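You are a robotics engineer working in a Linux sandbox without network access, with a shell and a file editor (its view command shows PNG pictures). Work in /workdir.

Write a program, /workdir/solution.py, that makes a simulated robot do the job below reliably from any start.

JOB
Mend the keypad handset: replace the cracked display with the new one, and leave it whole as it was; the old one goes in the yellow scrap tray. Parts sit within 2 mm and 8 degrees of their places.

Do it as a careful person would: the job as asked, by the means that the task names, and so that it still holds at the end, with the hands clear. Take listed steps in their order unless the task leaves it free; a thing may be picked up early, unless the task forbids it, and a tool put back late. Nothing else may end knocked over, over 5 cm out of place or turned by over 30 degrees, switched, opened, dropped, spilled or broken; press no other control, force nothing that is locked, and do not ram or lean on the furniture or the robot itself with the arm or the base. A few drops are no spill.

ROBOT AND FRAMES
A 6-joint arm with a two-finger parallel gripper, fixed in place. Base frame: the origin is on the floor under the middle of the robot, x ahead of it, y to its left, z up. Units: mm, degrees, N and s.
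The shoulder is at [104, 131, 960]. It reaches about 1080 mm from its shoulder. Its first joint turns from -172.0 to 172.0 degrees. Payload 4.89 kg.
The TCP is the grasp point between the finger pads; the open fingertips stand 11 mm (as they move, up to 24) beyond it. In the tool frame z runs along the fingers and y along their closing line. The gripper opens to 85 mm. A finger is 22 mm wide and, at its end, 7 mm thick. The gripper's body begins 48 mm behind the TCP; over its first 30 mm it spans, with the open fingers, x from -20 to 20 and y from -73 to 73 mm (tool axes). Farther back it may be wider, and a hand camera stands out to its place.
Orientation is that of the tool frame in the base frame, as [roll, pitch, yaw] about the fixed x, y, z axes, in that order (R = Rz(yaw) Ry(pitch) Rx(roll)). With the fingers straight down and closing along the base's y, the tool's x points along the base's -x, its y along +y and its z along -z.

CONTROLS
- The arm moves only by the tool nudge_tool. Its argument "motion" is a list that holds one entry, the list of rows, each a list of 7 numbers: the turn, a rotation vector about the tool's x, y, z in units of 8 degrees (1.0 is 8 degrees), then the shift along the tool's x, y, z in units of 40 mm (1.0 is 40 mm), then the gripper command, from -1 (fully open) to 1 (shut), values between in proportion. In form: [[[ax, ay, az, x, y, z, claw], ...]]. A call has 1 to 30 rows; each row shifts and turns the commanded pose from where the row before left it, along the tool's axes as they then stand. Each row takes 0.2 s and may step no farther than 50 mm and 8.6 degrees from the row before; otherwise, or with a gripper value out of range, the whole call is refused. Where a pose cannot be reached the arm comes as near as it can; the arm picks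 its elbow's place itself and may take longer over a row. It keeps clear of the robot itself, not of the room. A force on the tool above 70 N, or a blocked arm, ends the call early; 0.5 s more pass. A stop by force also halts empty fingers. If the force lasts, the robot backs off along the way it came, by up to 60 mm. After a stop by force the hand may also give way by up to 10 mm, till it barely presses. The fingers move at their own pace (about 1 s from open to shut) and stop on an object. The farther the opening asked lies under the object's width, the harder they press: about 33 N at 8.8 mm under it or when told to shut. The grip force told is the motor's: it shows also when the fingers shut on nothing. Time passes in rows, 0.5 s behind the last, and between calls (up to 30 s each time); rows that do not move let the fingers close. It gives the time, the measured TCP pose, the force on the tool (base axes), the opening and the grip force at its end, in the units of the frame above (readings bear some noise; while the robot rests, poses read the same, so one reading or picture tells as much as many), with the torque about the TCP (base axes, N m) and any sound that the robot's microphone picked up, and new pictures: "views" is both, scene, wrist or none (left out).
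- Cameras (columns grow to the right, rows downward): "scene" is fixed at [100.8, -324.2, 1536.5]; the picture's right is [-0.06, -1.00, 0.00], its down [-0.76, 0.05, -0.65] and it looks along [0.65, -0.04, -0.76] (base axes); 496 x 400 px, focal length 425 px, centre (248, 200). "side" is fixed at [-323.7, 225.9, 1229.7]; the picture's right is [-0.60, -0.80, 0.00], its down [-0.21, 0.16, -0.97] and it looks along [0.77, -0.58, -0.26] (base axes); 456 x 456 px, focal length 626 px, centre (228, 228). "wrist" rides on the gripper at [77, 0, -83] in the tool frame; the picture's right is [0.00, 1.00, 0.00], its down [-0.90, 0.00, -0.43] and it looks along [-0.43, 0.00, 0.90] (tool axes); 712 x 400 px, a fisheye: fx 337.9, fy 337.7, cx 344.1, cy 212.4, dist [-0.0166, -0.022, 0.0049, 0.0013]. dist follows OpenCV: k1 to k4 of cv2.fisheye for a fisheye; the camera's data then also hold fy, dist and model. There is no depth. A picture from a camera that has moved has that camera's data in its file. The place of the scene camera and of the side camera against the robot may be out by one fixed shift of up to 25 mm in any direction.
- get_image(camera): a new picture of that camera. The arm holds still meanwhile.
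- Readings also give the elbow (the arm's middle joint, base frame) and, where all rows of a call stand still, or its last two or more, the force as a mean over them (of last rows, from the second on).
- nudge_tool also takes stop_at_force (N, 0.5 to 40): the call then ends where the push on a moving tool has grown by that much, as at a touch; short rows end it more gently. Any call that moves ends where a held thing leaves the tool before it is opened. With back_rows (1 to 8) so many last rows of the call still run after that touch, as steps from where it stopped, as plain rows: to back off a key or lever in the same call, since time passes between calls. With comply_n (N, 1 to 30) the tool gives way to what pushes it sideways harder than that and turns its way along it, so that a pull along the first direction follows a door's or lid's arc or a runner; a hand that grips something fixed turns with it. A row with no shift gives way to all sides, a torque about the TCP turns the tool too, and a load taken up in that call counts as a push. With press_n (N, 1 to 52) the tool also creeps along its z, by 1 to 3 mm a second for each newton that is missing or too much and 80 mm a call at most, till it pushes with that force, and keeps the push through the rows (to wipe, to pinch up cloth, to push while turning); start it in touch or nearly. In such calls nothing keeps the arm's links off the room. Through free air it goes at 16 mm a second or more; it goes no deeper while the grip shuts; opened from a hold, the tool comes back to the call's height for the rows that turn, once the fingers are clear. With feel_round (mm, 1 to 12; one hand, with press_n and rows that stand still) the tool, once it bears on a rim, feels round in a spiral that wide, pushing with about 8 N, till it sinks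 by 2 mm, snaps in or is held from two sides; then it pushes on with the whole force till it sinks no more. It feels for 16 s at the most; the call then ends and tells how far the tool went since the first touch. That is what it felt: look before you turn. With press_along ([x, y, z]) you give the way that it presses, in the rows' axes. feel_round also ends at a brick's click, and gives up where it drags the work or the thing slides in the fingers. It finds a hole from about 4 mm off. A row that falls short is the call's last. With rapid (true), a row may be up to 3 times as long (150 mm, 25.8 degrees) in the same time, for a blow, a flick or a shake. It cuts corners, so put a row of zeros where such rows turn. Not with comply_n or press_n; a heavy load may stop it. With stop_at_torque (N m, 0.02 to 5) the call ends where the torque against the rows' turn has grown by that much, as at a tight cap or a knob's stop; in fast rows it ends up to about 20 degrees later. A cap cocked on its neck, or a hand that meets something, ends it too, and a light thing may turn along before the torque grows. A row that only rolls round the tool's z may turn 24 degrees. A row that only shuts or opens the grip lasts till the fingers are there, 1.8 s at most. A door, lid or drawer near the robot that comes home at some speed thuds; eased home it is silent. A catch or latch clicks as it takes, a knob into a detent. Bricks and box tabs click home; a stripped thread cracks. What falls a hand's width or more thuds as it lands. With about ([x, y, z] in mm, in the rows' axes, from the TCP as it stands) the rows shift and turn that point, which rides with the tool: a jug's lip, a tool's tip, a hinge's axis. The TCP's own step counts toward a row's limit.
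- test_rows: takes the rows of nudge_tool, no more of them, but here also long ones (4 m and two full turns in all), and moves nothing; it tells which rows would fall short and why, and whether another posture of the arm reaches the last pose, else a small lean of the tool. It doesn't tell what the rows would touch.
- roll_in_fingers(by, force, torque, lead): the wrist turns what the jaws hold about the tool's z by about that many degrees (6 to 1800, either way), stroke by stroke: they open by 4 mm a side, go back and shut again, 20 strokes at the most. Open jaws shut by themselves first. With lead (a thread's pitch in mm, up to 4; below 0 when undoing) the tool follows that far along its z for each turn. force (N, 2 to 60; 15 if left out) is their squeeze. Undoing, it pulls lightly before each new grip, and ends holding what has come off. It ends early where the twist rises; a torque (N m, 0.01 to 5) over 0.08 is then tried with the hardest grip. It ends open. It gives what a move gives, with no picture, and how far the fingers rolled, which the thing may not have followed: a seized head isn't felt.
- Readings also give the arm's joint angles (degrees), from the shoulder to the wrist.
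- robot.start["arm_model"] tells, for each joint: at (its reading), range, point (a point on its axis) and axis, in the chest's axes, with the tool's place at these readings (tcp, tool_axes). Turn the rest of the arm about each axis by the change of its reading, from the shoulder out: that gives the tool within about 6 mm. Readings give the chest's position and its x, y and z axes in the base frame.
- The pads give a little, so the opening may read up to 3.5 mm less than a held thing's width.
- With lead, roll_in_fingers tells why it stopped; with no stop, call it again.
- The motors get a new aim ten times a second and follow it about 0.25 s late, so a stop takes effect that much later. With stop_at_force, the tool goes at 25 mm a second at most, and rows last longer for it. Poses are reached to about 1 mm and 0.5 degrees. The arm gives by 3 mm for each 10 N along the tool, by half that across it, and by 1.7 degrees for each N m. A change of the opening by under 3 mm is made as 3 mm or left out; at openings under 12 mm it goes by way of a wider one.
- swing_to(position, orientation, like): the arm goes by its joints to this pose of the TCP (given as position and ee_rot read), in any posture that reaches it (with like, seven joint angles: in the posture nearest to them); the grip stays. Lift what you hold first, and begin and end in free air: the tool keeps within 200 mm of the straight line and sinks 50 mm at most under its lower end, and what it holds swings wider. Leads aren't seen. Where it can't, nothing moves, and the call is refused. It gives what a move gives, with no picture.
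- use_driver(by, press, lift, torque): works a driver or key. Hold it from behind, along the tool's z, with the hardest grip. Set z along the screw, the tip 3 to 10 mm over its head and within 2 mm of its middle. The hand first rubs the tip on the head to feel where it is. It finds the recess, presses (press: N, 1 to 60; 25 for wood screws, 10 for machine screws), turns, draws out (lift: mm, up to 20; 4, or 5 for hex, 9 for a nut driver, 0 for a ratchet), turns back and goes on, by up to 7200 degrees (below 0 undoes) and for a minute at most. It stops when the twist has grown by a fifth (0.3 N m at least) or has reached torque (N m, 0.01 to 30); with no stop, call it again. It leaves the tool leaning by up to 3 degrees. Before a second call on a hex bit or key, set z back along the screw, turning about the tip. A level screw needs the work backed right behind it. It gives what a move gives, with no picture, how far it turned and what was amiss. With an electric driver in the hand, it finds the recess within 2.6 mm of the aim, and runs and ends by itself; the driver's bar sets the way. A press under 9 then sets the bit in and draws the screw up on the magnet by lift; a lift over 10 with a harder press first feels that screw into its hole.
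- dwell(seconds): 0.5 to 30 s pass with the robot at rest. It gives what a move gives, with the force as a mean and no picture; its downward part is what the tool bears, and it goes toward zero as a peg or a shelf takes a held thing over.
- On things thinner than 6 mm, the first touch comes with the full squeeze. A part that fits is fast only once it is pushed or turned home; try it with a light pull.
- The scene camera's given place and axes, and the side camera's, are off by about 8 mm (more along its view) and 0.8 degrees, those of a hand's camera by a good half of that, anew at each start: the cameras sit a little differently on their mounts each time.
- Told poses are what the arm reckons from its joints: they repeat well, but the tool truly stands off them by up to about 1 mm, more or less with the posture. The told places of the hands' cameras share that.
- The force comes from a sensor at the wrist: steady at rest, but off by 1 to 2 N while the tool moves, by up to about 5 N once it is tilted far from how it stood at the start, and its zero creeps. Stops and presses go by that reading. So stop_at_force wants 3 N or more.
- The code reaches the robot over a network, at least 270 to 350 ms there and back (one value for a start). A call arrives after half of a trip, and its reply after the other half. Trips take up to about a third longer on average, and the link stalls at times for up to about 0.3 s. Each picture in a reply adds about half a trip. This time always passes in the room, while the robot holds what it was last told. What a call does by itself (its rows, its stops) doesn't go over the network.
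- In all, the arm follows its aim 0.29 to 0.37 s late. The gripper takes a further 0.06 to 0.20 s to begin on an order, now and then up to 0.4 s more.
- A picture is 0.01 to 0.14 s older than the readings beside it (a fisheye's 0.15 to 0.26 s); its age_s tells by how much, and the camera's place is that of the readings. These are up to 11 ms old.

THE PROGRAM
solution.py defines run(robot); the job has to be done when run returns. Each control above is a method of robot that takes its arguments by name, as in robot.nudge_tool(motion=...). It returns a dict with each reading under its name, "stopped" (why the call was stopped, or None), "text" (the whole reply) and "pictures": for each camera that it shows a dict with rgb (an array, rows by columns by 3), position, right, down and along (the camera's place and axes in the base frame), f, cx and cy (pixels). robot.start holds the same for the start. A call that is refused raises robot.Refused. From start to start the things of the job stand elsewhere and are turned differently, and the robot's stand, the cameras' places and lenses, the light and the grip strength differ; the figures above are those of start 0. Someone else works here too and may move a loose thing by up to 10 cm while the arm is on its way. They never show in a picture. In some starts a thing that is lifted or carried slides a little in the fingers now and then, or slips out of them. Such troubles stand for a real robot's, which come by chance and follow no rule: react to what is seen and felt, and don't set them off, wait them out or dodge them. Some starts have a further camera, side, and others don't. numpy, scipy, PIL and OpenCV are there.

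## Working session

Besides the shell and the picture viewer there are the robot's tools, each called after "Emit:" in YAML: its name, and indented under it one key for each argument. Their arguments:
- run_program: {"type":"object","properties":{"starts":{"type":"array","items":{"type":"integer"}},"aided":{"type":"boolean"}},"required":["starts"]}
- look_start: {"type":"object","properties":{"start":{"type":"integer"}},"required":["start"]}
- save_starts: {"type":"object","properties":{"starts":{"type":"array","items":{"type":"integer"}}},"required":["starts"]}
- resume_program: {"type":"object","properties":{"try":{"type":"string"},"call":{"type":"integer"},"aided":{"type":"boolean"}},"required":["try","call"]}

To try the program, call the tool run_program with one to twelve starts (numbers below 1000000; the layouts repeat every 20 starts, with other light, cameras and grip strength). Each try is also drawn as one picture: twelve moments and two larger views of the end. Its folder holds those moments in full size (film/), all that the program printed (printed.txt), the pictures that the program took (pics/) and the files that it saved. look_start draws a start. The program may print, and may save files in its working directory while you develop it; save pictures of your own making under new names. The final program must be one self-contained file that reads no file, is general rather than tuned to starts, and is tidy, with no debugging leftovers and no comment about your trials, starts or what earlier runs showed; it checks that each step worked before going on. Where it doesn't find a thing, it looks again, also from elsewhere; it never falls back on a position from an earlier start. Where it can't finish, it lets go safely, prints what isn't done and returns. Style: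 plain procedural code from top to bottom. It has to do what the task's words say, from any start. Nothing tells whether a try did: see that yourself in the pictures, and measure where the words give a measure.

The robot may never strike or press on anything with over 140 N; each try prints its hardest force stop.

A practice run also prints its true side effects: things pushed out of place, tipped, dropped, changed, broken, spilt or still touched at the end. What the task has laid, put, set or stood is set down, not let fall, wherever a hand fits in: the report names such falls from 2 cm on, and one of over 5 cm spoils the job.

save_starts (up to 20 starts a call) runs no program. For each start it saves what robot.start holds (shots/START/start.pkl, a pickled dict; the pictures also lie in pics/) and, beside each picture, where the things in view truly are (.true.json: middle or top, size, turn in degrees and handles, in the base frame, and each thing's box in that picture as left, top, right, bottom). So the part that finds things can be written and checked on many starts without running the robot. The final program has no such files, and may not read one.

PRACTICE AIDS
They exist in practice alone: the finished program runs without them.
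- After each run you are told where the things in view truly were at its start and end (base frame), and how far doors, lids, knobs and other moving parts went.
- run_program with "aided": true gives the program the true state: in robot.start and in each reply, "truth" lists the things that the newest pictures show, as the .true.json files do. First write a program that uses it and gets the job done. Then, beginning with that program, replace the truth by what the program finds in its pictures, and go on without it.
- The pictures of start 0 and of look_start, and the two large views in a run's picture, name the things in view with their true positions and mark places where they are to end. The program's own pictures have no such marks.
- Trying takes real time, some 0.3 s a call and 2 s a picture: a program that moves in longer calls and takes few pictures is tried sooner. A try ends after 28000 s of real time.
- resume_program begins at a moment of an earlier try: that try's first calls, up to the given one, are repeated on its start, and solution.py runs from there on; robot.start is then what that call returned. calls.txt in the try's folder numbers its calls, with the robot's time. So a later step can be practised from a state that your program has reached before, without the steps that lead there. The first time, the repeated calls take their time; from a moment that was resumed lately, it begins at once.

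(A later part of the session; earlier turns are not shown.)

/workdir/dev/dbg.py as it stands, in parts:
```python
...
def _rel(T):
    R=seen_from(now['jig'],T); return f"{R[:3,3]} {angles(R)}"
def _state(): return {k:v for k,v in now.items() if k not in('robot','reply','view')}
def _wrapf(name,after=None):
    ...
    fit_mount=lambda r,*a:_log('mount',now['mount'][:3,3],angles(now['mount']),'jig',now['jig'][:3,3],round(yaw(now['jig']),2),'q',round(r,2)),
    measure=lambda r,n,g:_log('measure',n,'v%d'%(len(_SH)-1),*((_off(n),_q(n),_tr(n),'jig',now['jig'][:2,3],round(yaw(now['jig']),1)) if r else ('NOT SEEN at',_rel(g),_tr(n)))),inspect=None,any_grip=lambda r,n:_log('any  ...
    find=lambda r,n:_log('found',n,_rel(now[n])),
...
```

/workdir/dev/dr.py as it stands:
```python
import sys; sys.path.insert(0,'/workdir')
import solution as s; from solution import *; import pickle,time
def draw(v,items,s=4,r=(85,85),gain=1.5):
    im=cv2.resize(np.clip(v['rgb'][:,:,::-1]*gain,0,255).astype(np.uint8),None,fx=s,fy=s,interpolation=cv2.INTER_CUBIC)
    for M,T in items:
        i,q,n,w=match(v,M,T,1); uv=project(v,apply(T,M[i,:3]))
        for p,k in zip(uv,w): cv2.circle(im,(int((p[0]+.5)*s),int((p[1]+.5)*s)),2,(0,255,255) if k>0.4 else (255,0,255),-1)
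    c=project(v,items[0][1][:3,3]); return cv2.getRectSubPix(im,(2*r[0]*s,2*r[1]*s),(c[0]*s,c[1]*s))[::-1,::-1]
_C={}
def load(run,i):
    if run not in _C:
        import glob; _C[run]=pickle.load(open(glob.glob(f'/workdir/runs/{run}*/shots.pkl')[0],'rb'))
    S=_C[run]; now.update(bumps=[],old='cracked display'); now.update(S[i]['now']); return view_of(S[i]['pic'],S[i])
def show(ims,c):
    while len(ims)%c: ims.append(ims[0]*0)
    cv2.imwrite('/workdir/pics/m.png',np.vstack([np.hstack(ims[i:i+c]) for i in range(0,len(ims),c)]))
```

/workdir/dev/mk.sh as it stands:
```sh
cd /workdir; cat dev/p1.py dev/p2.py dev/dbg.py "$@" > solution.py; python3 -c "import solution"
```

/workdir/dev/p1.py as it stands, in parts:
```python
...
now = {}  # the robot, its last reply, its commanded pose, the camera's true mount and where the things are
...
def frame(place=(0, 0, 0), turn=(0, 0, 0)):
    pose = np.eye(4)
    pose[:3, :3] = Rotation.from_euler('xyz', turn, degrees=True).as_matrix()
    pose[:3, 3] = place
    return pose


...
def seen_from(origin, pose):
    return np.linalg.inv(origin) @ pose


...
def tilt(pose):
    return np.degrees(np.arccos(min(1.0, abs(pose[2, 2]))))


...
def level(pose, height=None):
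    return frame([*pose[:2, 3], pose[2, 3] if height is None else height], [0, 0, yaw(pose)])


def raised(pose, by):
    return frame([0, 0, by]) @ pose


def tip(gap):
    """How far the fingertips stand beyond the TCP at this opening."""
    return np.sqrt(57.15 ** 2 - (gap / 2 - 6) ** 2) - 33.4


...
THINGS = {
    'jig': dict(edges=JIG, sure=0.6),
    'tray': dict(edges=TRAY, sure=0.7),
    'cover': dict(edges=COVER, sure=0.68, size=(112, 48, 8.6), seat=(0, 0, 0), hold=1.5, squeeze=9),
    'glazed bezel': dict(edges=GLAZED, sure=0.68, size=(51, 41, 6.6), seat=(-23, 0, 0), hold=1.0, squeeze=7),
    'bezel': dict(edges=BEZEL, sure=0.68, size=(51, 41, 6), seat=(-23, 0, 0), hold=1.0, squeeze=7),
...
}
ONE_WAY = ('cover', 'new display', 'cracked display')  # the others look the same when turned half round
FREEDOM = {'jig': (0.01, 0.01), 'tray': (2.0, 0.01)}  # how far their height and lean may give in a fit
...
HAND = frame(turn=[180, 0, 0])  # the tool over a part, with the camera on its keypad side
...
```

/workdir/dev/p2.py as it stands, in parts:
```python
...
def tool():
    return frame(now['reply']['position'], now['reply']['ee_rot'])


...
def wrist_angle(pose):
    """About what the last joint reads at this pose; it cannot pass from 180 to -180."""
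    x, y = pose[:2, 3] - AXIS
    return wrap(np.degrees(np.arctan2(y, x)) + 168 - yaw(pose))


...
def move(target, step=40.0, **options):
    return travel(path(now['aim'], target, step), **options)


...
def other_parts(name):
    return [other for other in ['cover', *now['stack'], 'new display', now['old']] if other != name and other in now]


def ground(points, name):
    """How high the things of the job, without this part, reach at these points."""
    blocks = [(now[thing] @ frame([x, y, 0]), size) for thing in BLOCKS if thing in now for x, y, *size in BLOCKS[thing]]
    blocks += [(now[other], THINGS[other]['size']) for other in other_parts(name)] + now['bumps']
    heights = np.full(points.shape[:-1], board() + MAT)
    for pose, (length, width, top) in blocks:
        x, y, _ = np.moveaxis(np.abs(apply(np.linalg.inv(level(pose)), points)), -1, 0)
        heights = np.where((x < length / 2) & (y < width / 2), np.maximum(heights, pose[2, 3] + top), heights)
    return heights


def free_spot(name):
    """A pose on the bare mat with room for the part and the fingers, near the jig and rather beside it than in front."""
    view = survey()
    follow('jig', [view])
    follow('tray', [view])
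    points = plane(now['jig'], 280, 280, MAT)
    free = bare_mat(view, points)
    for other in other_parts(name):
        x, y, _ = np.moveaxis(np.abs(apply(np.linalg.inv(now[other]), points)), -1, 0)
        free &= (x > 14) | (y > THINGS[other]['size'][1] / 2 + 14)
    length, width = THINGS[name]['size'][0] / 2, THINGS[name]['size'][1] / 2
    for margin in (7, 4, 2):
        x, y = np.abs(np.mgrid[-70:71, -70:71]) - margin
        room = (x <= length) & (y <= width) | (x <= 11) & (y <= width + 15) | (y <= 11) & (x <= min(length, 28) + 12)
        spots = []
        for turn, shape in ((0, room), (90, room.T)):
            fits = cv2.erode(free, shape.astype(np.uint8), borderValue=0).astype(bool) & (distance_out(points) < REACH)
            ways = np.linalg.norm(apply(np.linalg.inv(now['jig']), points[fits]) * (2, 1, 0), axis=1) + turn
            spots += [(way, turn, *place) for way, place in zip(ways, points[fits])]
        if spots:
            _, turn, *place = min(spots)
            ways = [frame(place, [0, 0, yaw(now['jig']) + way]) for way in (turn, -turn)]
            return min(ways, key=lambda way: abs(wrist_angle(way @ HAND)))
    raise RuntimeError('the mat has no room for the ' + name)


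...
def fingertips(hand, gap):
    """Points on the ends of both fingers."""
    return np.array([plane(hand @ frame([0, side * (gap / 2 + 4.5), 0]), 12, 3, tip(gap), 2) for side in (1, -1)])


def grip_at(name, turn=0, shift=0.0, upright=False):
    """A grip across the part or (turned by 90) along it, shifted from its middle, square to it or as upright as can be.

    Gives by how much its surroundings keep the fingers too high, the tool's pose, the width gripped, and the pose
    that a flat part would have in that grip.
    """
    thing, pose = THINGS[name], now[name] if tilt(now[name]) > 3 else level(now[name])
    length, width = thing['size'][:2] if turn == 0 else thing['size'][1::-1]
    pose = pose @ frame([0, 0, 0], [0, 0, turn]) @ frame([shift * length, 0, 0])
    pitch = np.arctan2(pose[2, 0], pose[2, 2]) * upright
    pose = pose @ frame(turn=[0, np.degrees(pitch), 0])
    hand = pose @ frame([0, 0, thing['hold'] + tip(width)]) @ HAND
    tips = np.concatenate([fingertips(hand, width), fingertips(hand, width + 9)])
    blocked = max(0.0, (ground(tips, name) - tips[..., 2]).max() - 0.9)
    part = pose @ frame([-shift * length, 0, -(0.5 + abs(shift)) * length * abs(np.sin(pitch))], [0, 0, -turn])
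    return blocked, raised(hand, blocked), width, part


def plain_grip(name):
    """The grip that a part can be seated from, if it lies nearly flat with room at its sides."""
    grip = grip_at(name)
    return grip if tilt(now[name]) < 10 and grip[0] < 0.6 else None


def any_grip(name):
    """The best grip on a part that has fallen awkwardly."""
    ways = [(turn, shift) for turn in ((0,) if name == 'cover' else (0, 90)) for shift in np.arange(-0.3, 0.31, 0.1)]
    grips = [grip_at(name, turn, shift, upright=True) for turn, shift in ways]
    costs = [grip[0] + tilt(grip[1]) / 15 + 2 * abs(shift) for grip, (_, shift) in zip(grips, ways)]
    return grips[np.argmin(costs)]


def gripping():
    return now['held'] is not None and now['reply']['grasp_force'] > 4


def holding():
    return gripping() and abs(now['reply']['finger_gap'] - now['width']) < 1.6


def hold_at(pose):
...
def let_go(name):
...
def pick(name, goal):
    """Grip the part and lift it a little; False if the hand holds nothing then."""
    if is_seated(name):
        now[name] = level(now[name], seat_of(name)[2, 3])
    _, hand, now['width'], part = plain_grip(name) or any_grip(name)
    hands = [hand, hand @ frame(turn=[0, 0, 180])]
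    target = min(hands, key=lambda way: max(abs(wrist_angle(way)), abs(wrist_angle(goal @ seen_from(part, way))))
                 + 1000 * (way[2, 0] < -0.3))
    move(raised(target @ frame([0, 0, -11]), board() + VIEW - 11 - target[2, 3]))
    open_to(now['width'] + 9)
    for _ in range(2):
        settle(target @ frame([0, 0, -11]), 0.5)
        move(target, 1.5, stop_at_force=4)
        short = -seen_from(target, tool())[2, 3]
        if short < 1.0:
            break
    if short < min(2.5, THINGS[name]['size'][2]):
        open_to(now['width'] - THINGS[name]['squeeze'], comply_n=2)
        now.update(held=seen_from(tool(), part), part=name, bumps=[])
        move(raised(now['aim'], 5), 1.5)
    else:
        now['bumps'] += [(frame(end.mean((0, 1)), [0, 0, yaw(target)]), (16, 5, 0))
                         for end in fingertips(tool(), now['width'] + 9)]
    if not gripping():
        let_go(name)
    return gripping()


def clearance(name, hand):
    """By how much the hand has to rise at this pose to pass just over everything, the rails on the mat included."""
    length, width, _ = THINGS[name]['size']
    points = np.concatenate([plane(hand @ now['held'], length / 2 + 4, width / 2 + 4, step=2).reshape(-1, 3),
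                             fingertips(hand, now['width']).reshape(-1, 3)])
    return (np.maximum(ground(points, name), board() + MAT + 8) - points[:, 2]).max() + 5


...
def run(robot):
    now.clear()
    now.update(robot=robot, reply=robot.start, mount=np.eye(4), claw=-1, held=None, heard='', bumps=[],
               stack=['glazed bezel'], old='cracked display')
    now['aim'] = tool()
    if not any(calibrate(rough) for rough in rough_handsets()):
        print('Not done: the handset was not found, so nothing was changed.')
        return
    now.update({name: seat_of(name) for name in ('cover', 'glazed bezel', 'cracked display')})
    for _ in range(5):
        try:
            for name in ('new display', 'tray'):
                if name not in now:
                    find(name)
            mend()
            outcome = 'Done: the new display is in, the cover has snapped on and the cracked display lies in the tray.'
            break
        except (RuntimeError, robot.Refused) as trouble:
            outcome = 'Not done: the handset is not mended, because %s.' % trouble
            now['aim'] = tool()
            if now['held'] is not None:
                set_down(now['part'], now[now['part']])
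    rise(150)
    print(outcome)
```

```bash
cd /workdir && cut -c1-190 runs/019_start2/log.txt | head -120
```

```text
> put_aside cover call 313 t 589.2
  spot [113.  194.  -22.1] [ 0.  0. 90.]
    measure cover v2 [111.49  69.94 -22.1 ] [ 0.    0.   92.67] q [0.85 1.  ] | true [615.0, -461.0, 747.0] -87.0 0 est [ 614.35 -461.55  742.98] jig [ 684.25 -573.07] 90.0
  > pick cover call 319 t 597.8
    any grip: blocked 5.7 width 48 [112.02  58.75   5.94] [-0.    0.   92.67]
      #326 [625.6, -460.5, 774.3] [-180.0, 0.1, -177.7] F [-1.4, 1.0, 3.4] gap 38.9 0.1 []
  PICK FAILED
  spot [114.  194.  -22.1] [ 0.  0. 90.]
    measure cover v5 [111.63  70.25 -22.1 ] [ 0.    0.   92.53] q [0.9  0.99] | true [615.0, -461.0, 747.0] -87.0 0 est [ 614.26 -461.57  742.98] jig [ 684.73 -573.07] 90.1
  > pick cover call 336 t 626.5
    any grip: blocked 5.7 width 48 [112.12  59.06   5.94] [-0.    0.   92.53]
      #350 [626.2, -460.8, 770.7] [179.9, 0.0, -177.3] F [-0.6, -0.3, 1.6] gap 57.2 0.0 ['stopped in row 8:']
      #351 [626.3, -461.3, 773.9] [-179.9, 0.2, -177.3] F [1.5, -0.5, 3.5] gap 39.2 0.4 []
  PICK FAILED
  spot [113.  194.  -22.1] [ 0.  0. 90.]
    measure cover v8 [111.37  70.26 -22.1 ] [ 0.    0.   92.54] q [0.88 1.  ] | true [614.0, -461.0, 747.0] -87.0 0 est [ 614.12 -461.68  742.98] jig [ 684.52 -572.97] 90.1
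  > pick cover call 361 t 664.8
    any grip: blocked 5.7 width 48 [111.87  59.07   5.94] [-0.    0.   92.54]
      #366 [624.7, -461.0, 770.3] [-179.7, 0.0, -177.4] F [0.2, 0.5, 1.3] gap 57.2 0.0 ['stopped in row 9:']
      #367 [625.1, -460.7, 774.0] [-179.8, 0.0, -177.4] F [-0.5, 0.9, 4.1] gap 39.6 0.5 []
  PICK FAILED
  spot [113.  194.  -22.1] [ 0.  0. 90.]
    measure cover v11 [111.58  69.78 -22.1 ] [ 0.    0.   92.52] q [0.9 1. ] | true [614.0, -461.0, 747.0] -87.0 0 est [ 614.41 -461.75  742.98] jig [ 684.33 -573.24] 90.1
  > pick cover call 377 t 692.6
    any grip: blocked 5.7 width 48 [112.07  58.59   5.94] [-0.    0.   92.52]
      #382 [625.8, -460.9, 774.3] [-180.0, 0.0, -177.3] F [-1.1, 1.3, 4.9] gap 37.6 0.8 []
  PICK FAILED
  spot [114.  194.  -22.1] [ 0.  0. 90.]
    measure cover v14 [111.11  70.07 -22.1 ] [ 0.    0.   92.56] q [0.98 1.  ] | true [615.0, -462.0, 747.0] -87.0 0 est [ 614.32 -462.06  742.98] jig [ 684.51 -573.09] 90.1
  > pick cover call 392 t 720.2
    any grip: blocked 5.7 width 48 [111.61  58.88   5.94] [-0.    0.   92.56]
      #397 [625.7, -461.1, 770.7] [179.6, -0.1, -177.4] F [-0.4, -0.3, 1.8] gap 57.2 0.1 ['stopped in row 9:']
      #398 [625.7, -461.9, 773.9] [179.8, 0.0, -177.5] F [1.8, -0.5, 5.1] gap 39.2 0.2 []
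  PICK FAILED
  spot [113.  194.  -22.1] [ 0.  0. 90.]
    measure cover v17 [110.99  70.05 -22.1 ] [ 0.    0.   92.37] q [0.9  0.97] | true [614.0, -462.0, 747.0] -88.0 0 est [ 614.44 -462.3   742.98] jig [ 684.62 -573.2 ] 90.1
  > pick cover call 408 t 748.3
    any grip: blocked 5.7 width 48 [111.46  58.86   5.94] [-0.    0.   92.37]
      #412 [625.3, -461.5, 770.2] [-179.7, -0.3, -177.2] F [-0.3, 0.4, 0.9] gap 57.2 0.1 ['stopped in row 8:']
      #413 [625.6, -461.6, 774.0] [-179.7, -0.1, -177.2] F [0.5, -0.3, 5.6] gap 39.6 1.0 []
  PICK FAILED
  spot [113.  194.  -22.1] [ 0.  0. 90.]
    measure cover v20 [110.51  69.82 -22.1 ] [ 0.    0.   92.41] q [0.86 0.98] | true [614.0, -462.0, 747.0] -88.0 0 est [ 614.47 -462.65  742.98] jig [ 684.4  -573.09] 90.1
  > pick cover call 423 t 774.5
    any grip: blocked 5.7 width 48 [110.98  58.63   5.94] [-0.    0.   92.41]
      #427 [625.5, -462.4, 770.7] [179.7, -0.1, -177.8] F [0.4, 1.0, 1.1] gap 57.2 0.0 ['stopped in row 8:']
      #428 [625.5, -462.8, 773.9] [179.8, 0.0, -177.8] F [1.6, -0.2, 5.6] gap 39.2 0.8 []
  PICK FAILED
  spot [113.  194.  -22.1] [ 0.  0. 90.]
    measure cover v23 [110.39  70.39 -22.1 ] [ 0.    0.   92.25] q [0.9 1. ] | true [614.0, -463.0, 747.0] -88.0 0 est [ 614.1  -462.77  742.98] jig [ 684.59 -573.09] 90.1
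  > pick cover call 438 t 800.7
    any grip: blocked 5.7 width 48 [110.83  59.2    5.94] [-0.    0.   92.25]
      #442 [625.0, -462.1, 770.5] [179.9, -0.2, -177.4] F [0.7, 0.5, 1.1] gap 57.2 0.0 ['stopped in row 8:']
      #443 [625.3, -462.3, 773.9] [-180.0, 0.0, -177.4] F [2.1, -0.7, 3.9] gap 39.6 0.7 []
  PICK FAILED
  ERROR put_aside the cover could not be laid aside
PRINT the cover could not be laid aside
> put_aside cover call 447 t 817.8
  spot [113.  194.  -22.1] [ 0.  0. 90.]
    measure cover v26 [110.2   70.07 -22.1 ] [ 0.    0.   92.33] q [0.99 1.  ] | true [614.0, -463.0, 747.0] -88.0 0 est [ 614.29 -463.01  742.98] jig [ 684.38 -573.2 ] 90.0
  > pick cover call 453 t 827.4
    any grip: blocked 5.7 width 48 [110.65  58.87   5.94] [-0.    0.   92.33]
      #458 [625.8, -462.6, 770.5] [-179.9, 0.2, -177.9] F [-0.3, 0.2, 0.9] gap 57.2 0.1 ['stopped in row 9:']
      #459 [625.6, -462.0, 774.0] [179.9, 0.0, -177.9] F [1.0, -1.1, 2.5] gap 39.2 0.4 []
  PICK FAILED
  spot [113.  194.  -22.1] [ 0.  0. 90.]
    measure cover v29 [110.12  70.15 -22.1 ] [ 0.    0.   92.31] q [0.86 0.99] | true [614.0, -463.0, 747.0] -88.0 0 est [ 614.13 -463.04  742.98] jig [ 684.33 -573.13] 90.0
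  > pick cover call 469 t 855.4
    any grip: blocked 5.7 width 48 [110.57  58.96   5.94] [-0.    0.   92.31]
      #474 [625.4, -462.6, 774.1] [-179.8, -0.1, -177.8] F [-0.3, 0.8, 4.0] gap 37.6 1.4 []
      #475 [624.9, -462.2, 775.1] [-179.8, 0.0, -177.9] F [0.0, 0.2, -0.6] gap 40.0 0.1 ['stopped in row 3: the held thing left the tool; the commande']
  PICK FAILED
  spot [114.  194.  -22.1] [ 0.  0. 90.]
    measure cover v32 [109.43  70.12 -22.1 ] [ 0.    0.   92.24] q [0.98 1.  ] | true [614.0, -463.0, 747.0] -88.0 0 est [ 614.3  -463.45  742.98] jig [ 684.44 -572.86] 90.0
  > pick cover call 484 t 881.5
    any grip: blocked 5.7 width 48 [109.87  58.93   5.94] [-0.    0.   92.24]
      #489 [625.9, -462.9, 774.0] [-179.9, -0.1, -177.9] F [-0.2, 1.9, 5.6] gap 39.6 0.8 []
  PICK FAILED
  spot [113.  194.  -22.1] [ 0.  0. 90.]
    measure cover v35 [109.77  70.29 -22.1 ] [ 0.    0.   92.16] q [0.87 0.98] | true [614.0, -463.0, 747.0] -88.0 0 est [ 613.98 -463.34  742.98] jig [ 684.39 -573.03] 90.1
  > pick cover call 499 t 907.7
    any grip: blocked 5.7 width 48 [110.19  59.09   5.94] [-0.    0.   92.16]
      #504 [624.8, -462.8, 774.0] [-179.8, 0.1, -177.7] F [1.1, -0.2, 3.2] gap 38.0 0.7 []
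  PICK FAILED
  spot [113.  194.  -22.1] [ 0.  0. 90.]
    measure cover v38 [109.28  70.28 -22.1 ] [ 0.    0.   92.23] q [0.95 1.  ] | true [614.0, -464.0, 747.0] -88.0 0 est [ 614.29 -463.74  742.98] jig [ 684.64 -572.98] 90.0
  > pick cover call 514 t 933.8
    any grip: blocked 5.7 width 48 [109.71  59.09   5.94] [-0.    0.   92.23]
      #524 [625.8, -463.1, 770.6] [179.8, -0.1, -177.8] F [0.0, 0.3, 1.6] gap 57.2 0.1 ['stopped in row 8:']
      #525 [626.0, -463.4, 774.0] [180.0, 0.0, -177.8] F [1.0, -0.4, 3.0] gap 39.6 0.8 []
  PICK FAILED
  spot [113.  194.  -22.1] [ 0.  0. 90.]
    measure cover v41 [109.47  70.26 -22.1 ] [ 0.    0.   92.11] q [0.99 1.  ] | true [614.0, -464.0, 747.0] -88.0 0 est [ 614.08 -463.97  742.98] jig [ 684.46 -573.36] 90.1
  > pick cover call 535 t 967.5
    any grip: blocked 5.7 width 48 [109.89  59.07   5.94] [-0.    0.   92.11]
      #543 [625.5, -463.3, 770.7] [179.7, -0.2, -177.8] F [0.0, 0.8, 1.0] gap 57.2 0.0 ['stopped in row 8:']
      #544 [625.8, -463.6, 774.1] [179.9, 0.0, -177.8] F [1.3, -0.4, 3.3] gap 39.6 0.3 []
  PICK FAILED
  spot [113.  194.  -22.1] [ 0.  0. 90.]
    measure cover v44 [108.81  70.77 -22.1 ] [ 0.    0.   92.14] q [0.88 0.95] | true [614.0, -464.0, 747.0] -88.0 0 est [ 613.78 -463.9   742.98] jig [ 684.57 -572.69] 90.0
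  > pick cover call 554 t 998.8
    any grip: blocked 5.7 width 48 [109.23  59.58   5.94] [-0.    0.   92.14]
      #559 [624.8, -464.3, 774.3] [179.9, 0.2, -177.5] F [1.1, -0.9, 2.8] gap 38.0 0.8 []
      #560 [624.0, -463.8, 776.4] [179.8, 0.1, -177.6] F [0.3, 0.2, 0.2] gap 37.6 0.0 ['stopped in row 4: the held thing left the tool; the commande']
  PICK FAILED
  spot [113.  194.  -22.1] [ 0.  0. 90.]
    measure cover v47 [108.35  70.4  -22.1 ] [ 0.    0.   92.18] q [0.67 1.  ] | true [614.0, -464.0, 747.0] -88.0 0 est [ 614.15 -464.77  742.98] jig [ 684.59 -573.09] 90.0
  > pick cover call 569 t 1024.8
    any grip: blocked 5.7 width 48 [108.77  59.21   5.94] [-0.    0.   92.18]
      #574 [625.3, -464.4, 773.8] [179.9, -0.1, -177.7] F [-0.8, 1.0, 5.4] gap 39.6 0.2 []
  PICK FAILED
  ERROR put_aside the cover could not be laid aside
PRINT the cover could not be laid aside
> put_aside cover call 578 t 1041.4
  spot [113.  194.  -22.1] [ 0.  0. 90.]
    measure cover v50 [108.26  70.26 -22.1 ] [ 0.    0.   92.15] q [0.97 1.  ] | true [614.0, -465.0, 747.0] -88.0 0 est [ 614.3  -464.74  742.98] jig [ 684.56 -573.  ] 90.0
  > pick cover call 584 t 1051.0
    any grip: blocked 5.7 width 48 [108.68  59.07   5.94] [-0.    0.   92.15]
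      #588 [625.5, -464.5, 770.5] [180.0, 0.0, -177.8] F [-0.6, -0.2, 1.8] gap 57.2 0.0 ['stopped in row 8:']
      #589 [625.3, -464.6, 774.0] [-179.9, 0.2, -177.8] F [0.4, -0.6, 3.8] gap 39.2 0.1 []
```

```bash
cd /workdir && python3 - <<'E'
s=open('dev/p2.py').read()
def between(a,b,new):
    global s
    i=s.index(a); j=s.index(b,i); s=s[:i]+new+s[j:]
between('def grip_at(','def gripping(','''def grip_at(name, turn=0, shift=0.0, upright=False):
    """A grip across the part or (turned by 90) along it, shifted from its middle, square to it or as upright as can be.

    It tells by how much the surroundings keep the fingers too high, the tool's pose, the width gripped, and the pose
    that a flat part would have in that grip. Along the cover, the fingers take the bar between its openings.
    """
    thing, pose = THINGS[name], now[name] if tilt(now[name]) > 3 else level(now[name])
    length, width = thing['size'][:2] if turn == 0 else thing['size'][1::-1]
    middle, width = BAR if name == 'cover' and turn else (0, width)
    place = frame([middle, 0, 0], [0, 0, turn]) @ frame([shift * length, 0, 0])
    pose = pose @ place
    pitch = np.arctan2(pose[2, 0], pose[2, 2]) * upright
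    pose = pose @ frame(turn=[0, np.degrees(pitch), 0])
    hand = pose @ frame([0, 0, thing['hold'] + tip(width)]) @ HAND
    tips = np.concatenate([fingertips(hand, width), fingertips(hand, width + 9)])
    blocked = max(0.0, (ground(tips, name) - tips[..., 2]).max() - 0.9)
    part = raised(pose @ np.linalg.inv(place), -(0.5 + abs(shift)) * length * abs(np.sin(pitch)))
    return dict(blocked=blocked, hand=raised(hand, blocked), width=width, part=part, way=(turn, shift))


def plain_grip(name):
    """The grip that a part can be seated from, if it lies nearly flat with room at its sides."""
    grip = grip_at(name)
    return grip if tilt(now[name]) < 10 and grip['blocked'] < 0.6 and len(now['misses'][name]) < 2 else None


def any_grip(name):
    """The best grip on a part that has fallen awkwardly; grips like those that have missed count against it."""
    best, least = None, np.inf
    for turn in (0, 90):
        for shift in (0,) if name == 'cover' and turn else (0, -0.1, 0.1, -0.2, 0.2, -0.3, 0.3):
            grip = grip_at(name, turn, shift, upright=True)
            misses = sum(1.5 - abs(shift - was) for way, was in now['misses'][name] if way == turn)
            cost = grip['blocked'] + tilt(grip['hand']) / 15 + 2 * abs(shift) + turn / 300 + misses
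            if cost < least:
                best, least = grip, cost
    return best


''')
between("    _, hand, now['width'], part =","    move(raised(target @","""    grip = plain_grip(name) or any_grip(name)
    now['width'], part = grip['width'], grip['part']
    hands = [grip['hand'], grip['hand'] @ frame(turn=[0, 0, 180])]
    target = min(hands, key=lambda hand: max(abs(wrist_angle(hand)), abs(wrist_angle(goal @ seen_from(part, hand)))))
""")
between("        now.update(held=seen_from(tool(), part)","def clearance(","""        now.update(held=seen_from(tool(), part), part=name)
        move(raised(now['aim'], 5), 1.5)
    now['misses'][name] = [] if gripping() else now['misses'][name] + [grip['way']]
    if not gripping():
        let_go(name)
    return gripping()


""")
s=s.replace(" for other in other_parts(name)] + now['bumps']"," for other in other_parts(name)]")
s=s.replace("heard='', bumps=[],\n               stack=","heard='',\n               misses={name: [] for name in THINGS}, stack=")
s=s.replace("(y <= 11) & (x <= min(length, 28) + 12)","(y <= 11) & (x <= min(length, 26) + 12)")
s=s.replace("misses = sum(1.5","missed = sum(1.5").replace("turn / 300 + misses","turn / 300 + missed")
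open('dev/p2.py','w').write(s)
s=open('dev/p1.py').read()
s=s.replace("ONE_WAY =","BAR = (4.15, 10.4)  # the middle and the width of the bar between the cover's openings\nONE_WAY =")
open('dev/p1.py','w').write(s)
s=open('dev/dbg.py').read()
s=s.replace("'any grip: blocked %.1f width %d'%(r[0],r[2]),_rel(r[1]@HAND)","'any grip: blocked %.1f'%r['blocked'],r['way'],_rel(r['hand']@HAND)")
s=s.replace("def _state(): return {k:v for k,v in now.items() if k not in('robot','reply','view')}","def _state(): return _pk.loads(_pk.dumps({k:v for k,v in now.items() if k not in('robot','reply','view')}))")
open('dev/dbg.py','w').write(s)
E
sed -i "s/now.update(bumps=\[\],old='cracked display');/now.update(misses={n:[] for n in THINGS},old='cracked display',stack=['glazed bezel']);/" dev/dr.py
sh dev/mk.sh; python3 -m pyflakes solution.py 2>/dev/null | head
```

```text
(no output)
```

Emit:
run_program:
  starts: [21,22,23,24]

```text
start 21: the program ran to its end; ended at 352 s after 204 calls; force stops 0; side effects: none; picture: runs/020_start21/film.png
truly, at the start (base frame, mm): rubber keypad middle [635.0, -444.0, 769.0], turned 180.0 degrees; new display middle [525.0, -418.0, 752.0], turned -177.0 degrees; white display bezel middle [635.0, -496.0, 768.0], turned 180.0 degrees; clear display window middle [635.0, -496.0, 771.0], turned 180.0 degrees; red front cover middle [635.0, -473.0, 769.0], turned 180.0 degrees; cracked display middle [635.0, -496.0, 767.0], turned 180.0 degrees; scrap top [790.0, -398.0, 747.0], turned 180.0 degrees; red phone middle [-10.0, -651.0, 807.0], turned 180.0 degrees; blue phone middle [-88.0, -651.0, 807.0], turned -180.0 degrees; yellow phone middle [-166.0, -651.0, 807.0], turned 180.0 degrees
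truly, at the end (base frame, mm): rubber keypad middle [635.0, -445.0, 769.0], turned -180.0 degrees; new display middle [635.0, -496.0, 767.0], turned 180.0 degrees; white display bezel middle [635.0, -496.0, 768.0], turned 180.0 degrees; clear display window middle [635.0, -496.0, 771.0], turned -180.0 degrees; red front cover middle [635.0, -473.0, 769.0], turned -180.0 degrees; cracked display middle [791.0, -398.0, 749.0], turned -180.0 degrees; scrap top [790.0, -398.0, 747.0], turned 180.0 degrees; clamped keypad handset middle [635.0, -473.0, 755.0], turned -180.0 degrees; green parts mat middle [635.0, -463.0, 745.0], turned -180.0 degrees; yellow scrap tray middle [790.0, -398.0, 752.0], turned 180.0 degrees; keypad handset leaflet middle [721.0, -720.0, 873.0], turned -178.0 degrees
Done: the new display is in, the cover has snapped on and the cracked display lies in the tray.

start 22: the program ran to its end; ended at 1521 s after 823 calls; force stops 0; side effects: none; picture: runs/020_start22/film.png
truly, at the start (base frame, mm): rubber keypad middle [685.0, -544.0, 769.0], turned 180.0 degrees; new display middle [575.0, -518.0, 752.0], turned -177.0 degrees; white display bezel middle [685.0, -596.0, 768.0], turned 180.0 degrees; clear display window middle [685.0, -596.0, 771.0], turned 180.0 degrees; red front cover middle [685.0, -573.0, 769.0], turned 180.0 degrees; cracked display middle [685.0, -596.0, 767.0], turned 180.0 degrees; scrap top [840.0, -498.0, 747.0], turned 180.0 degrees; red phone middle [40.0, -751.0, 807.0], turned 180.0 degrees
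truly, at the end (base frame, mm): rubber keypad middle [675.0, -521.0, 769.0], turned 175.0 degrees; new display middle [671.0, -573.0, 767.0], turned 174.0 degrees; white display bezel middle [671.0, -573.0, 768.0], turned 175.0 degrees; clear display window middle [474.0, -434.0, 748.0], turned 171.0 degrees; red front cover middle [612.0, -429.0, 747.0], turned -95.0 degrees; cracked display middle [814.0, -487.0, 749.0], turned 174.0 degrees; scrap top [834.0, -489.0, 747.0], turned 175.0 degrees; green parts mat middle [673.0, -538.0, 745.0], turned 174.0 degrees; clamped keypad handset middle [673.0, -550.0, 755.0], turned 175.0 degrees; yellow scrap tray middle [834.0, -489.0, 752.0], turned 175.0 degrees; keypad handset leaflet middle [651.0, -852.0, 873.0], turned 178.0 degrees
Not done: the handset is not mended, because the window could not be laid aside.

start 23: the program ran to its end; ended at 399 s after 224 calls; force stops 0; side effects: none; picture: runs/020_start23/film.png
truly, at the start (base frame, mm): rubber keypad middle [585.0, -444.0, 769.0], turned 180.0 degrees; new display middle [475.0, -418.0, 752.0], turned -177.0 degrees; white display bezel middle [585.0, -496.0, 768.0], turned 180.0 degrees; clear display window middle [585.0, -496.0, 771.0], turned 180.0 degrees; red front cover middle [585.0, -473.0, 769.0], turned 180.0 degrees; cracked display middle [585.0, -496.0, 767.0], turned 180.0 degrees; scrap top [740.0, -398.0, 747.0], turned 180.0 degrees; clamped keypad handset middle [585.0, -473.0, 755.0], turned 180.0 degrees; green parts mat middle [585.0, -463.0, 745.0], turned 180.0 degrees; yellow scrap tray middle [740.0, -398.0, 752.0], turned 180.0 degrees
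truly, at the end (base frame, mm): rubber keypad middle [585.0, -445.0, 769.0], turned -180.0 degrees; new display middle [585.0, -496.0, 767.0], turned -180.0 degrees; white display bezel middle [586.0, -496.0, 768.0], turned -180.0 degrees; clear display window middle [586.0, -496.0, 771.0], turned -180.0 degrees; red front cover middle [585.0, -473.0, 769.0], turned -180.0 degrees; cracked display middle [740.0, -398.0, 749.0], turned -180.0 degrees; scrap top [740.0, -398.0, 747.0], turned 180.0 degrees; clamped keypad handset middle [585.0, -473.0, 755.0], turned -180.0 degrees; green parts mat middle [585.0, -463.0, 745.0], turned -180.0 degrees; yellow scrap tray middle [740.0, -398.0, 752.0], turned 180.0 degrees; keypad handset leaflet middle [601.0, -764.0, 873.0], turned 173.0 degrees
Done: the new display is in, the cover has snapped on and the cracked display lies in the tray.

start 24: the program ran to its end; ended at 1494 s after 832 calls; force stops 0; side effects: none; picture: runs/020_start24/film.png
truly, at the start (base frame, mm): rubber keypad middle [635.0, -544.0, 769.0], turned 180.0 degrees; new display middle [525.0, -518.0, 752.0], turned -177.0 degrees; white display bezel middle [635.0, -596.0, 768.0], turned 180.0 degrees; clear display window middle [635.0, -596.0, 771.0], turned 180.0 degrees; red front cover middle [635.0, -573.0, 769.0], turned 180.0 degrees; cracked display middle [635.0, -596.0, 767.0], turned 180.0 degrees; scrap top [790.0, -498.0, 747.0], turned 180.0 degrees; red phone middle [-10.0, -751.0, 807.0], turned 180.0 degrees; blue phone middle [-88.0, -751.0, 807.0], turned -180.0 degrees
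truly, at the end (base frame, mm): rubber keypad middle [635.0, -544.0, 769.0], turned -180.0 degrees; new display middle [635.0, -596.0, 767.0], turned 180.0 degrees; white display bezel middle [635.0, -596.0, 768.0], turned -180.0 degrees; clear display window middle [436.0, -469.0, 744.0], turned 174.0 degrees; red front cover middle [480.0, -572.0, 747.0], turned -90.0 degrees; cracked display middle [790.0, -498.0, 749.0], turned 180.0 degrees; scrap top [790.0, -498.0, 747.0], turned 180.0 degrees; green parts mat middle [635.0, -563.0, 745.0], turned 180.0 degrees; clamped keypad handset middle [635.0, -573.0, 755.0], turned -180.0 degrees; yellow scrap tray middle [790.0, -498.0, 752.0], turned 180.0 degrees; keypad handset leaflet middle [648.0, -845.0, 873.0], turned 174.0 degrees
Not done: the handset is not mended, because the window could not be laid aside.
```

```bash
cd /workdir; cut -c1-175 runs/020_start24/log.txt | grep -v "^ *> \(set_down\|lay_in\|line_up\)" | head -75
```

```text
  mount [ 1.49 -3.52  9.14] [-0.13 -0.11 -0.34] jig [ 634.9  -572.77  751.14] 89.83 q 0.88
    #15 [634.9, -573.3, 769.3] [-179.8, 0.0, 89.7] F [0.4, 0.8, 1.7] gap 62.4 0.1 ['stopped in row 8:']
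  mount [ 1.39  2.61 -3.64] [-0.12 -0.09 -0.33] jig [ 634.9 -572.8  765.3] 89.83 q 0.9
> find new display call 16 t 34.5
found new display [ 55.06 109.94 -15.41] [0.48 0.33 3.18]
> find tray call 18 t 36.8
found tray [  75.34 -155.21  -22.1 ] [ 0.    0.   -0.05]
> put_aside cover call 20 t 42.3
  spot [  1.  156.  -22.1] [ 0.  0. 90.]
    measure cover v10 [-0.05 -0.06  0.16] [-0.11 -0.14  0.03] q [0.88 0.97]  jig [ 634.75 -572.75] 89.7
  > pick cover call 26 t 55.0
      #33 [634.8, -573.3, 787.7] [179.9, -0.2, 89.9] F [-0.4, -0.4, 1.1] gap 48.0 26.3 []
      #34 [634.8, -573.3, 791.8] [179.9, -0.2, 89.9] F [0.9, 1.1, 1.1] gap 48.0 26.6 ['heard: pop']
  picked [ 0.42 -0.03 22.24]
      #37 [479.7, -571.7, 765.7] [-179.9, -0.1, 179.8] F [0.0, 0.6, 1.2] gap 48.0 26.9 ['stopped in row 13']
    measure cover v12 [  0.92 155.28 -22.1 ] [ 0.  0. 90.] q [0.82 1.  ]  jig [ 634.75 -572.75] 89.7
> put_aside glazed bezel call 44 t 89.9
  spot [-20.  -98.  -22.1] [0. 0. 0.]
    measure glazed bezel v15 [-0.18  0.09 -0.3 ] [0.01 0.71 0.1 ] q [0.94 0.96] rim [0.8  0.58 0.53 1.  ]  jig [ 634.95 -573.13] 89.8
  > pick glazed bezel call 50 t 101.0
      #58 [634.4, -596.1, 787.7] [179.9, 0.1, 90.4] F [0.3, 0.5, 1.0] gap 41.7 20.9 []
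  picked [-0.17  0.34 22.4 ]
      #62 [732.6, -593.7, 770.8] [-180.0, 0.1, 89.9] F [0.0, 0.4, 0.7] gap 38.2 13.6 ['stopped in row 10']
  spot [112.  153.  -22.1] [0. 0. 0.]
      ERROR measure the window has left the bezel
    ERROR inspect the window has left the bezel
  ERROR put_aside the window has left the bezel
> put_aside cover call 71 t 137.1
    measure cover v20 [  1.05 155.18 -22.1 ] [ 0.    0.   89.96] q [0.83 1.  ]  jig [ 634.7  -572.98] 89.8
> put_aside window call 75 t 146.5
  spot [112.  151.  -22.1] [0. 0. 0.]
    measure window v23 [  3.17 -97.45 -22.4 ] [11.   -0.34 -0.35] q [0.85 0.89]  jig [ 635.04 -572.99] 89.9
  > pick window call 81 t 157.9
    any grip: blocked 0.0 (90, 0) [-19.95 -97.45   2.47] [-0.34  0.   89.65]
      #86 [732.6, -593.4, 767.5] [179.7, 0.0, 179.6] F [0.2, 0.4, 0.5] gap 48.4 10.4 []
  picked [ 0.16  0.22 23.32]
      #90 [483.7, -460.5, 765.7] [179.7, 0.0, 179.6] F [0.3, 0.6, 0.9] gap 48.4 10.2 ['stopped in row 14']
  spot [113.   74.  -22.1] [ 0.  0. 90.]
    measure window v26 [135.26 151.66 -27.1 ] [ 0.    0.   -0.59] q [0.91 0.89]  jig [ 634.86 -573.04] 89.8
> put_aside bezel call 99 t 202.1
  spot [113.   74.  -22.1] [ 0.  0. -0.]
    measure bezel v29 [  0.29 -62.01 -16.82] [16.46 -0.06  0.6 ] q [0.99 0.97]  jig [ 634.91 -572.77] 89.8
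  > pick bezel call 105 t 212.6
    any grip: blocked 0.0 (90, 0.1) [-22.77 -58.07   5.66] [-0.06  0.   90.6 ]
      #111 [693.2, -595.7, 771.9] [-179.7, 0.3, -179.5] F [0.4, 1.4, 1.0] gap 51.1 21.6 []
  picked [-3.65  0.11 29.25]
      #115 [557.1, -459.5, 773.4] [-179.9, 0.1, -180.0] F [0.7, 1.1, 0.6] gap 51.1 21.7 ['stopped in row 14']
    measure bezel v31 [135.97  75.02 -22.1 ] [ 0.  0. -0.] q [0.89 0.9 ]  jig [ 634.91 -572.77] 89.8
> scrap  call 122 t 254.6
    measure cracked display v33 [-0.2   0.03 -0.42] [0.43 1.17 0.05] q [0.96 0.82] cr 29  jig [ 634.93 -572.92] 89.8
  > pick cracked display call 126 t 261.5
      #141 [634.9, -596.5, 788.2] [179.9, 0.2, 89.7] F [0.4, 1.2, 1.0] gap 33.9 10.5 []
  picked [ 0.46 -0.12 22.9 ]
      #148 [789.6, -498.4, 770.1] [-180.0, 0.2, 89.7] F [0.8, 0.5, 1.3] gap 33.9 10.3 ['stopped in row 11']
    measure cracked display v36 [  98.2  -154.07  -18.91] [0.96 1.57 0.05] q [0.71 0.76] cr 22  jig [ 634.93 -572.92] 89.8
> install new display call 155 t 308.3
    measure new display v38 [ 77.46 110.26 -15.73] [0.21 0.87 3.17] q [0.99 0.95] cr 1  jig [ 634.93 -572.92] 89.8
  > pick new display call 159 t 315.4
      #166 [525.2, -517.8, 771.6] [-179.9, 0.0, 93.1] F [0.3, 0.8, 0.6] gap 33.9 9.8 []
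  picked [-0.25 -0.31 22.04]
    held True v39 [-0.29 -0.18 20.18] [-0.4  -2.46  0.75] q 0.69
    held True v40 [ 0.7   0.49 20.2 ] [-2.85  0.55 -0.05] q 0.75
        #184 [635.1, -596.1, 789.0] [-177.4, 0.6, 89.8] F [-0.4, 1.3, 0.9] gap 33.9 9.3 ['stopped in row 4:']
    touch [-0.11  0.49  3.49] [-0.25  0.05  0.  ]
        #186 [635.8, -596.5, 789.0] [-177.3, 0.4, 89.7] F [-0.3, 0.4, 1.8] gap 33.9 10.0 ['stopped in row 4:']
    touch [-0.44 -0.17  3.49] [-0.15 -0.15 -0.1 ]
        #188 [635.4, -596.7, 789.0] [-177.3, 0.4, 89.7] F [0.2, 1.2, 1.6] gap 33.9 9.4 ['stopped in row 4:']
    touch [-0.64  0.22  3.49] [-0.15 -0.15 -0.1 ]
        #190 [635.3, -596.7, 789.0] [-177.3, 0.4, 89.7] F [1.3, 0.6, 1.5] gap 33.9 9.7 ['stopped in row 4:']
    touch [-0.64  0.32  3.49] [-0.15 -0.15 -0.1 ]
    measure new display v42 [-0.4   0.05 -0.56] [ 0.22  0.84 -0.18] q [0.98 0.75] cr 1  jig [ 635.06 -572.86] 89.8
> install bezel call 197 t 379.3
    measure bezel v44 [136.03  75.07 -22.1 ] [ 0.   0.  -0.1] q [0.86 0.94]  jig [ 635.06 -572.86] 89.8
  > pick bezel call 201 t 386.1
      #207 [559.9, -459.2, 765.4] [-180.0, 0.4, 89.6] F [-0.5, 0.7, 0.2] gap 41.7 21.1 []
```

```bash
cd /workdir && cut -c1-175 runs/020_start22/log.txt | grep -v "^ *> \(set_down\|lay_in\|line_up\)" | sed -n 7,80p
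```

```text
found tray [  75.3  -155.17  -22.1 ] [ 0.  0. -0.]
> put_aside cover call 21 t 43.2
  spot [114.   71.  -22.1] [ 0.  0. 90.]
    measure cover v10 [-0.   -0.05  0.17] [-0.08  0.04  0.02] q [0.94 0.92]  jig [ 685.04 -572.92] 89.8
  > pick cover call 27 t 56.0
      #33 [685.0, -572.8, 787.7] [-179.8, 0.0, 89.8] F [-0.1, -0.1, 0.5] gap 48.0 27.0 []
      #34 [685.1, -573.0, 792.4] [-179.8, 0.0, 89.8] F [-0.3, 0.1, -0.1] gap 48.0 27.3 ['heard: pop']
  picked [-0.13  0.17 22.45]
      #37 [614.0, -458.9, 765.7] [-179.9, 0.0, 179.9] F [0.0, 0.0, 0.2] gap 48.0 27.2 ['stopped in row 23']
    measure cover v12 [114.02  71.14 -22.1 ] [ 0.    0.   90.02] q [0.99 0.98]  jig [ 685.04 -572.92] 89.8
> put_aside glazed bezel call 44 t 92.2
  spot [ -5.  153.  -22.1] [0. 0. 0.]
    measure glazed bezel v15 [-0.09 -0.05 -0.1 ] [-0.36 -0.51 -0.03] q [0.89 0.95] rim [0.67 0.58 0.35 1.  ]  jig [ 684.98 -572.69] 89.8
  > pick glazed bezel call 50 t 103.5
      #65 [684.4, -596.2, 788.6] [179.6, 0.0, 89.9] F [-0.3, 0.1, 0.6] gap 41.2 27.5 []
  picked [ 0.42  0.38 23.52]
      #69 [531.0, -577.9, 773.1] [-180.0, 0.0, 89.9] F [0.6, -0.2, 0.3] gap 38.4 16.9 ['stopped in row 8:']
  spot [ 90.  210.  -22.1] [ 0.  0. -0.]
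      ERROR measure the window has left the bezel
    ERROR inspect the window has left the bezel
  ERROR put_aside the window has left the bezel
> put_aside cover call 78 t 149.9
    measure cover v20 [113.92  71.01 -22.1 ] [ 0.    0.   90.02] q [0.84 1.  ]  jig [ 684.55 -572.8 ] 89.8
> put_aside window call 82 t 159.3
  spot [115.  173.  -22.1] [ 0.  0. -0.]
    measure window v23 [ 17.01 160.31 -22.47] [-14.74   0.17   0.43] q [0.95 0.97]  jig [ 684.71 -572.61] 89.8
  > pick window call 88 t 170.5
    any grip: blocked 0.0 (90, 0) [ -5.93 160.31   2.4 ] [ 0.17  0.   90.43]
      #93 [524.6, -578.7, 767.5] [-179.8, 0.1, -179.8] F [-0.3, 0.0, 0.2] gap 51.1 27.3 []
  picked [ 0.25  0.62 24.85]
      #97 [512.2, -457.2, 767.5] [-180.0, 0.0, 179.9] F [-0.2, 0.3, 0.5] gap 51.1 27.7 ['stopped in row 14']
    measure window v25 NOT SEEN at [115.56 173.08 -22.43] [0.   0.   0.13] 
    measure window v28 [ 44.48 200.54 -23.18] [-10.22   0.85  95.4 ] q [0.93 0.91]  jig [ 672.36 -549.44] 84.5
  spot [105.  212.  -22.1] [ 0.  0. -0.]
    measure window v31 [ 44.66 199.73 -23.46] [-9.88  1.13 95.25] q [0.94 0.92]  jig [ 671.97 -549.39] 84.5
  > pick window call 116 t 239.9
    any grip: blocked 0.0 (90, 0) [ 21.62 200.12   1.41] [   1.13    0.   -174.75]
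      #123 [474.4, -508.6, 766.5] [178.9, 0.2, 89.6] F [-0.6, 0.4, 0.3] gap 48.4 13.8 []
  picked [-0.17  0.35 23.24]
      #127 [471.4, -425.2, 766.5] [-179.7, 0.3, -5.4] F [0.2, 0.5, 0.9] gap 48.4 13.6 ['stopped in row 13']
    measure window v33 [127.84 210.97 -27.1 ] [ 0.    0.   -0.09] q [0.93 0.93]  jig [ 671.97 -549.39] 84.5
> put_aside bezel call 134 t 278.4
  spot [  2.  198.  -22.1] [0. 0. 0.]
    measure bezel v36 NOT SEEN at [-42.56 142.72 -22.04] [-14.94   0.14   5.85] 
    measure bezel v39 [102.   143.19 -16.54] [-12.9    2.65   5.03] q [0.87 0.97]  jig [ 672.12 -549.34] 84.5
  > pick bezel call 146 t 304.1
    any grip: blocked 0.0 (90, 0) [ 79.98 143.27   4.76] [ 2.65  0.   95.03]
      #153 [537.1, -456.2, 769.5] [-177.3, 0.1, 179.2] F [-0.5, -0.2, 0.8] gap 51.1 27.1 []
  picked [ 0.01  0.38 25.54]
      #157 [475.8, -529.3, 768.3] [-179.7, -0.1, 174.5] F [0.3, 0.5, 0.7] gap 51.1 27.6 ['stopped in row 14']
    measure bezel v41 [ 24.09 197.14 -22.1 ] [ 0.    0.   -0.12] q [0.93 0.99]  jig [ 672.12 -549.34] 84.5
> scrap  call 164 t 344.9
    measure cracked display v43 [-0.25 -0.13 -0.77] [0.16 0.53 0.02] q [0.95 0.87] cr 40  jig [ 672.6  -549.54] 84.5
  > pick cracked display call 168 t 351.5
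      #177 [670.4, -572.9, 788.5] [179.7, 0.0, 84.5] F [-0.1, -0.1, 0.1] gap 34.1 15.7 []
  picked [ 0.21 -0.02 23.42]
      #184 [814.1, -487.2, 770.2] [179.8, 0.0, 84.0] F [-0.2, 0.4, 0.7] gap 34.1 16.5 ['stopped in row 11']
    measure cracked display v46 [  98.67 -134.92  -18.77] [ 0.26  0.04 -0.79] q [0.68 0.69] cr 22  jig [ 672.6  -549.54] 84.5
> install new display call 191 t 390.9
    measure new display v48 [ 78.14 110.28 -14.79] [-0.08 -0.49  2.79] q [0.96 1.  ] cr 1  jig [ 672.6  -549.54] 84.5
  > pick new display call 195 t 401.1
      #201 [568.3, -483.9, 772.8] [-180.0, 0.0, 87.3] F [-0.6, 0.1, 0.3] gap 34.1 15.2 []
  picked [-0.27 -0.22 22.51]
    held True v49 [-1.71  0.09 22.5 ] [-4.24 -0.64  0.39] q 0.73
    held True v50 [-1.29  0.63 22.47] [-4.08 -0.52  0.26] q 0.72
        #209 [671.6, -570.5, 789.7] [-176.2, -0.5, 84.9] F [0.1, 0.2, 0.5] gap 34.1 15.6 ['stopped in row 4:']
    touch [ 0.25 -0.09  2.15] [-0.28  0.04  0.17]
        #211 [671.2, -570.6, 789.6] [-176.2, -0.5, 84.9] F [-0.2, 0.0, 1.4] gap 34.1 15.6 ['stopped in row 2:']
    touch [0.12 0.3  2.05] [-0.28  0.04  0.17]
        #213 [671.9, -570.3, 789.7] [-175.9, -0.5, 85.0] F [0.1, -0.4, 0.6] gap 34.1 16.1 ['stopped in row 3:']
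    touch [ 0.48 -0.25  2.15] [0.02 0.04 0.27]
        #215 [671.5, -570.5, 789.7] [-175.8, -0.5, 85.0] F [0.5, 0.2, 0.6] gap 34.1 16.1 ['stopped in row 3:']
    touch [0.24 0.17 2.16] [0.12 0.04 0.28]
    measure new display v52 [-0.41 -0.05 -0.47] [ 0.1   0.47 -0.31] q [0.97 0.79] cr 2  jig [ 672.72 -549.27] 84.5
```

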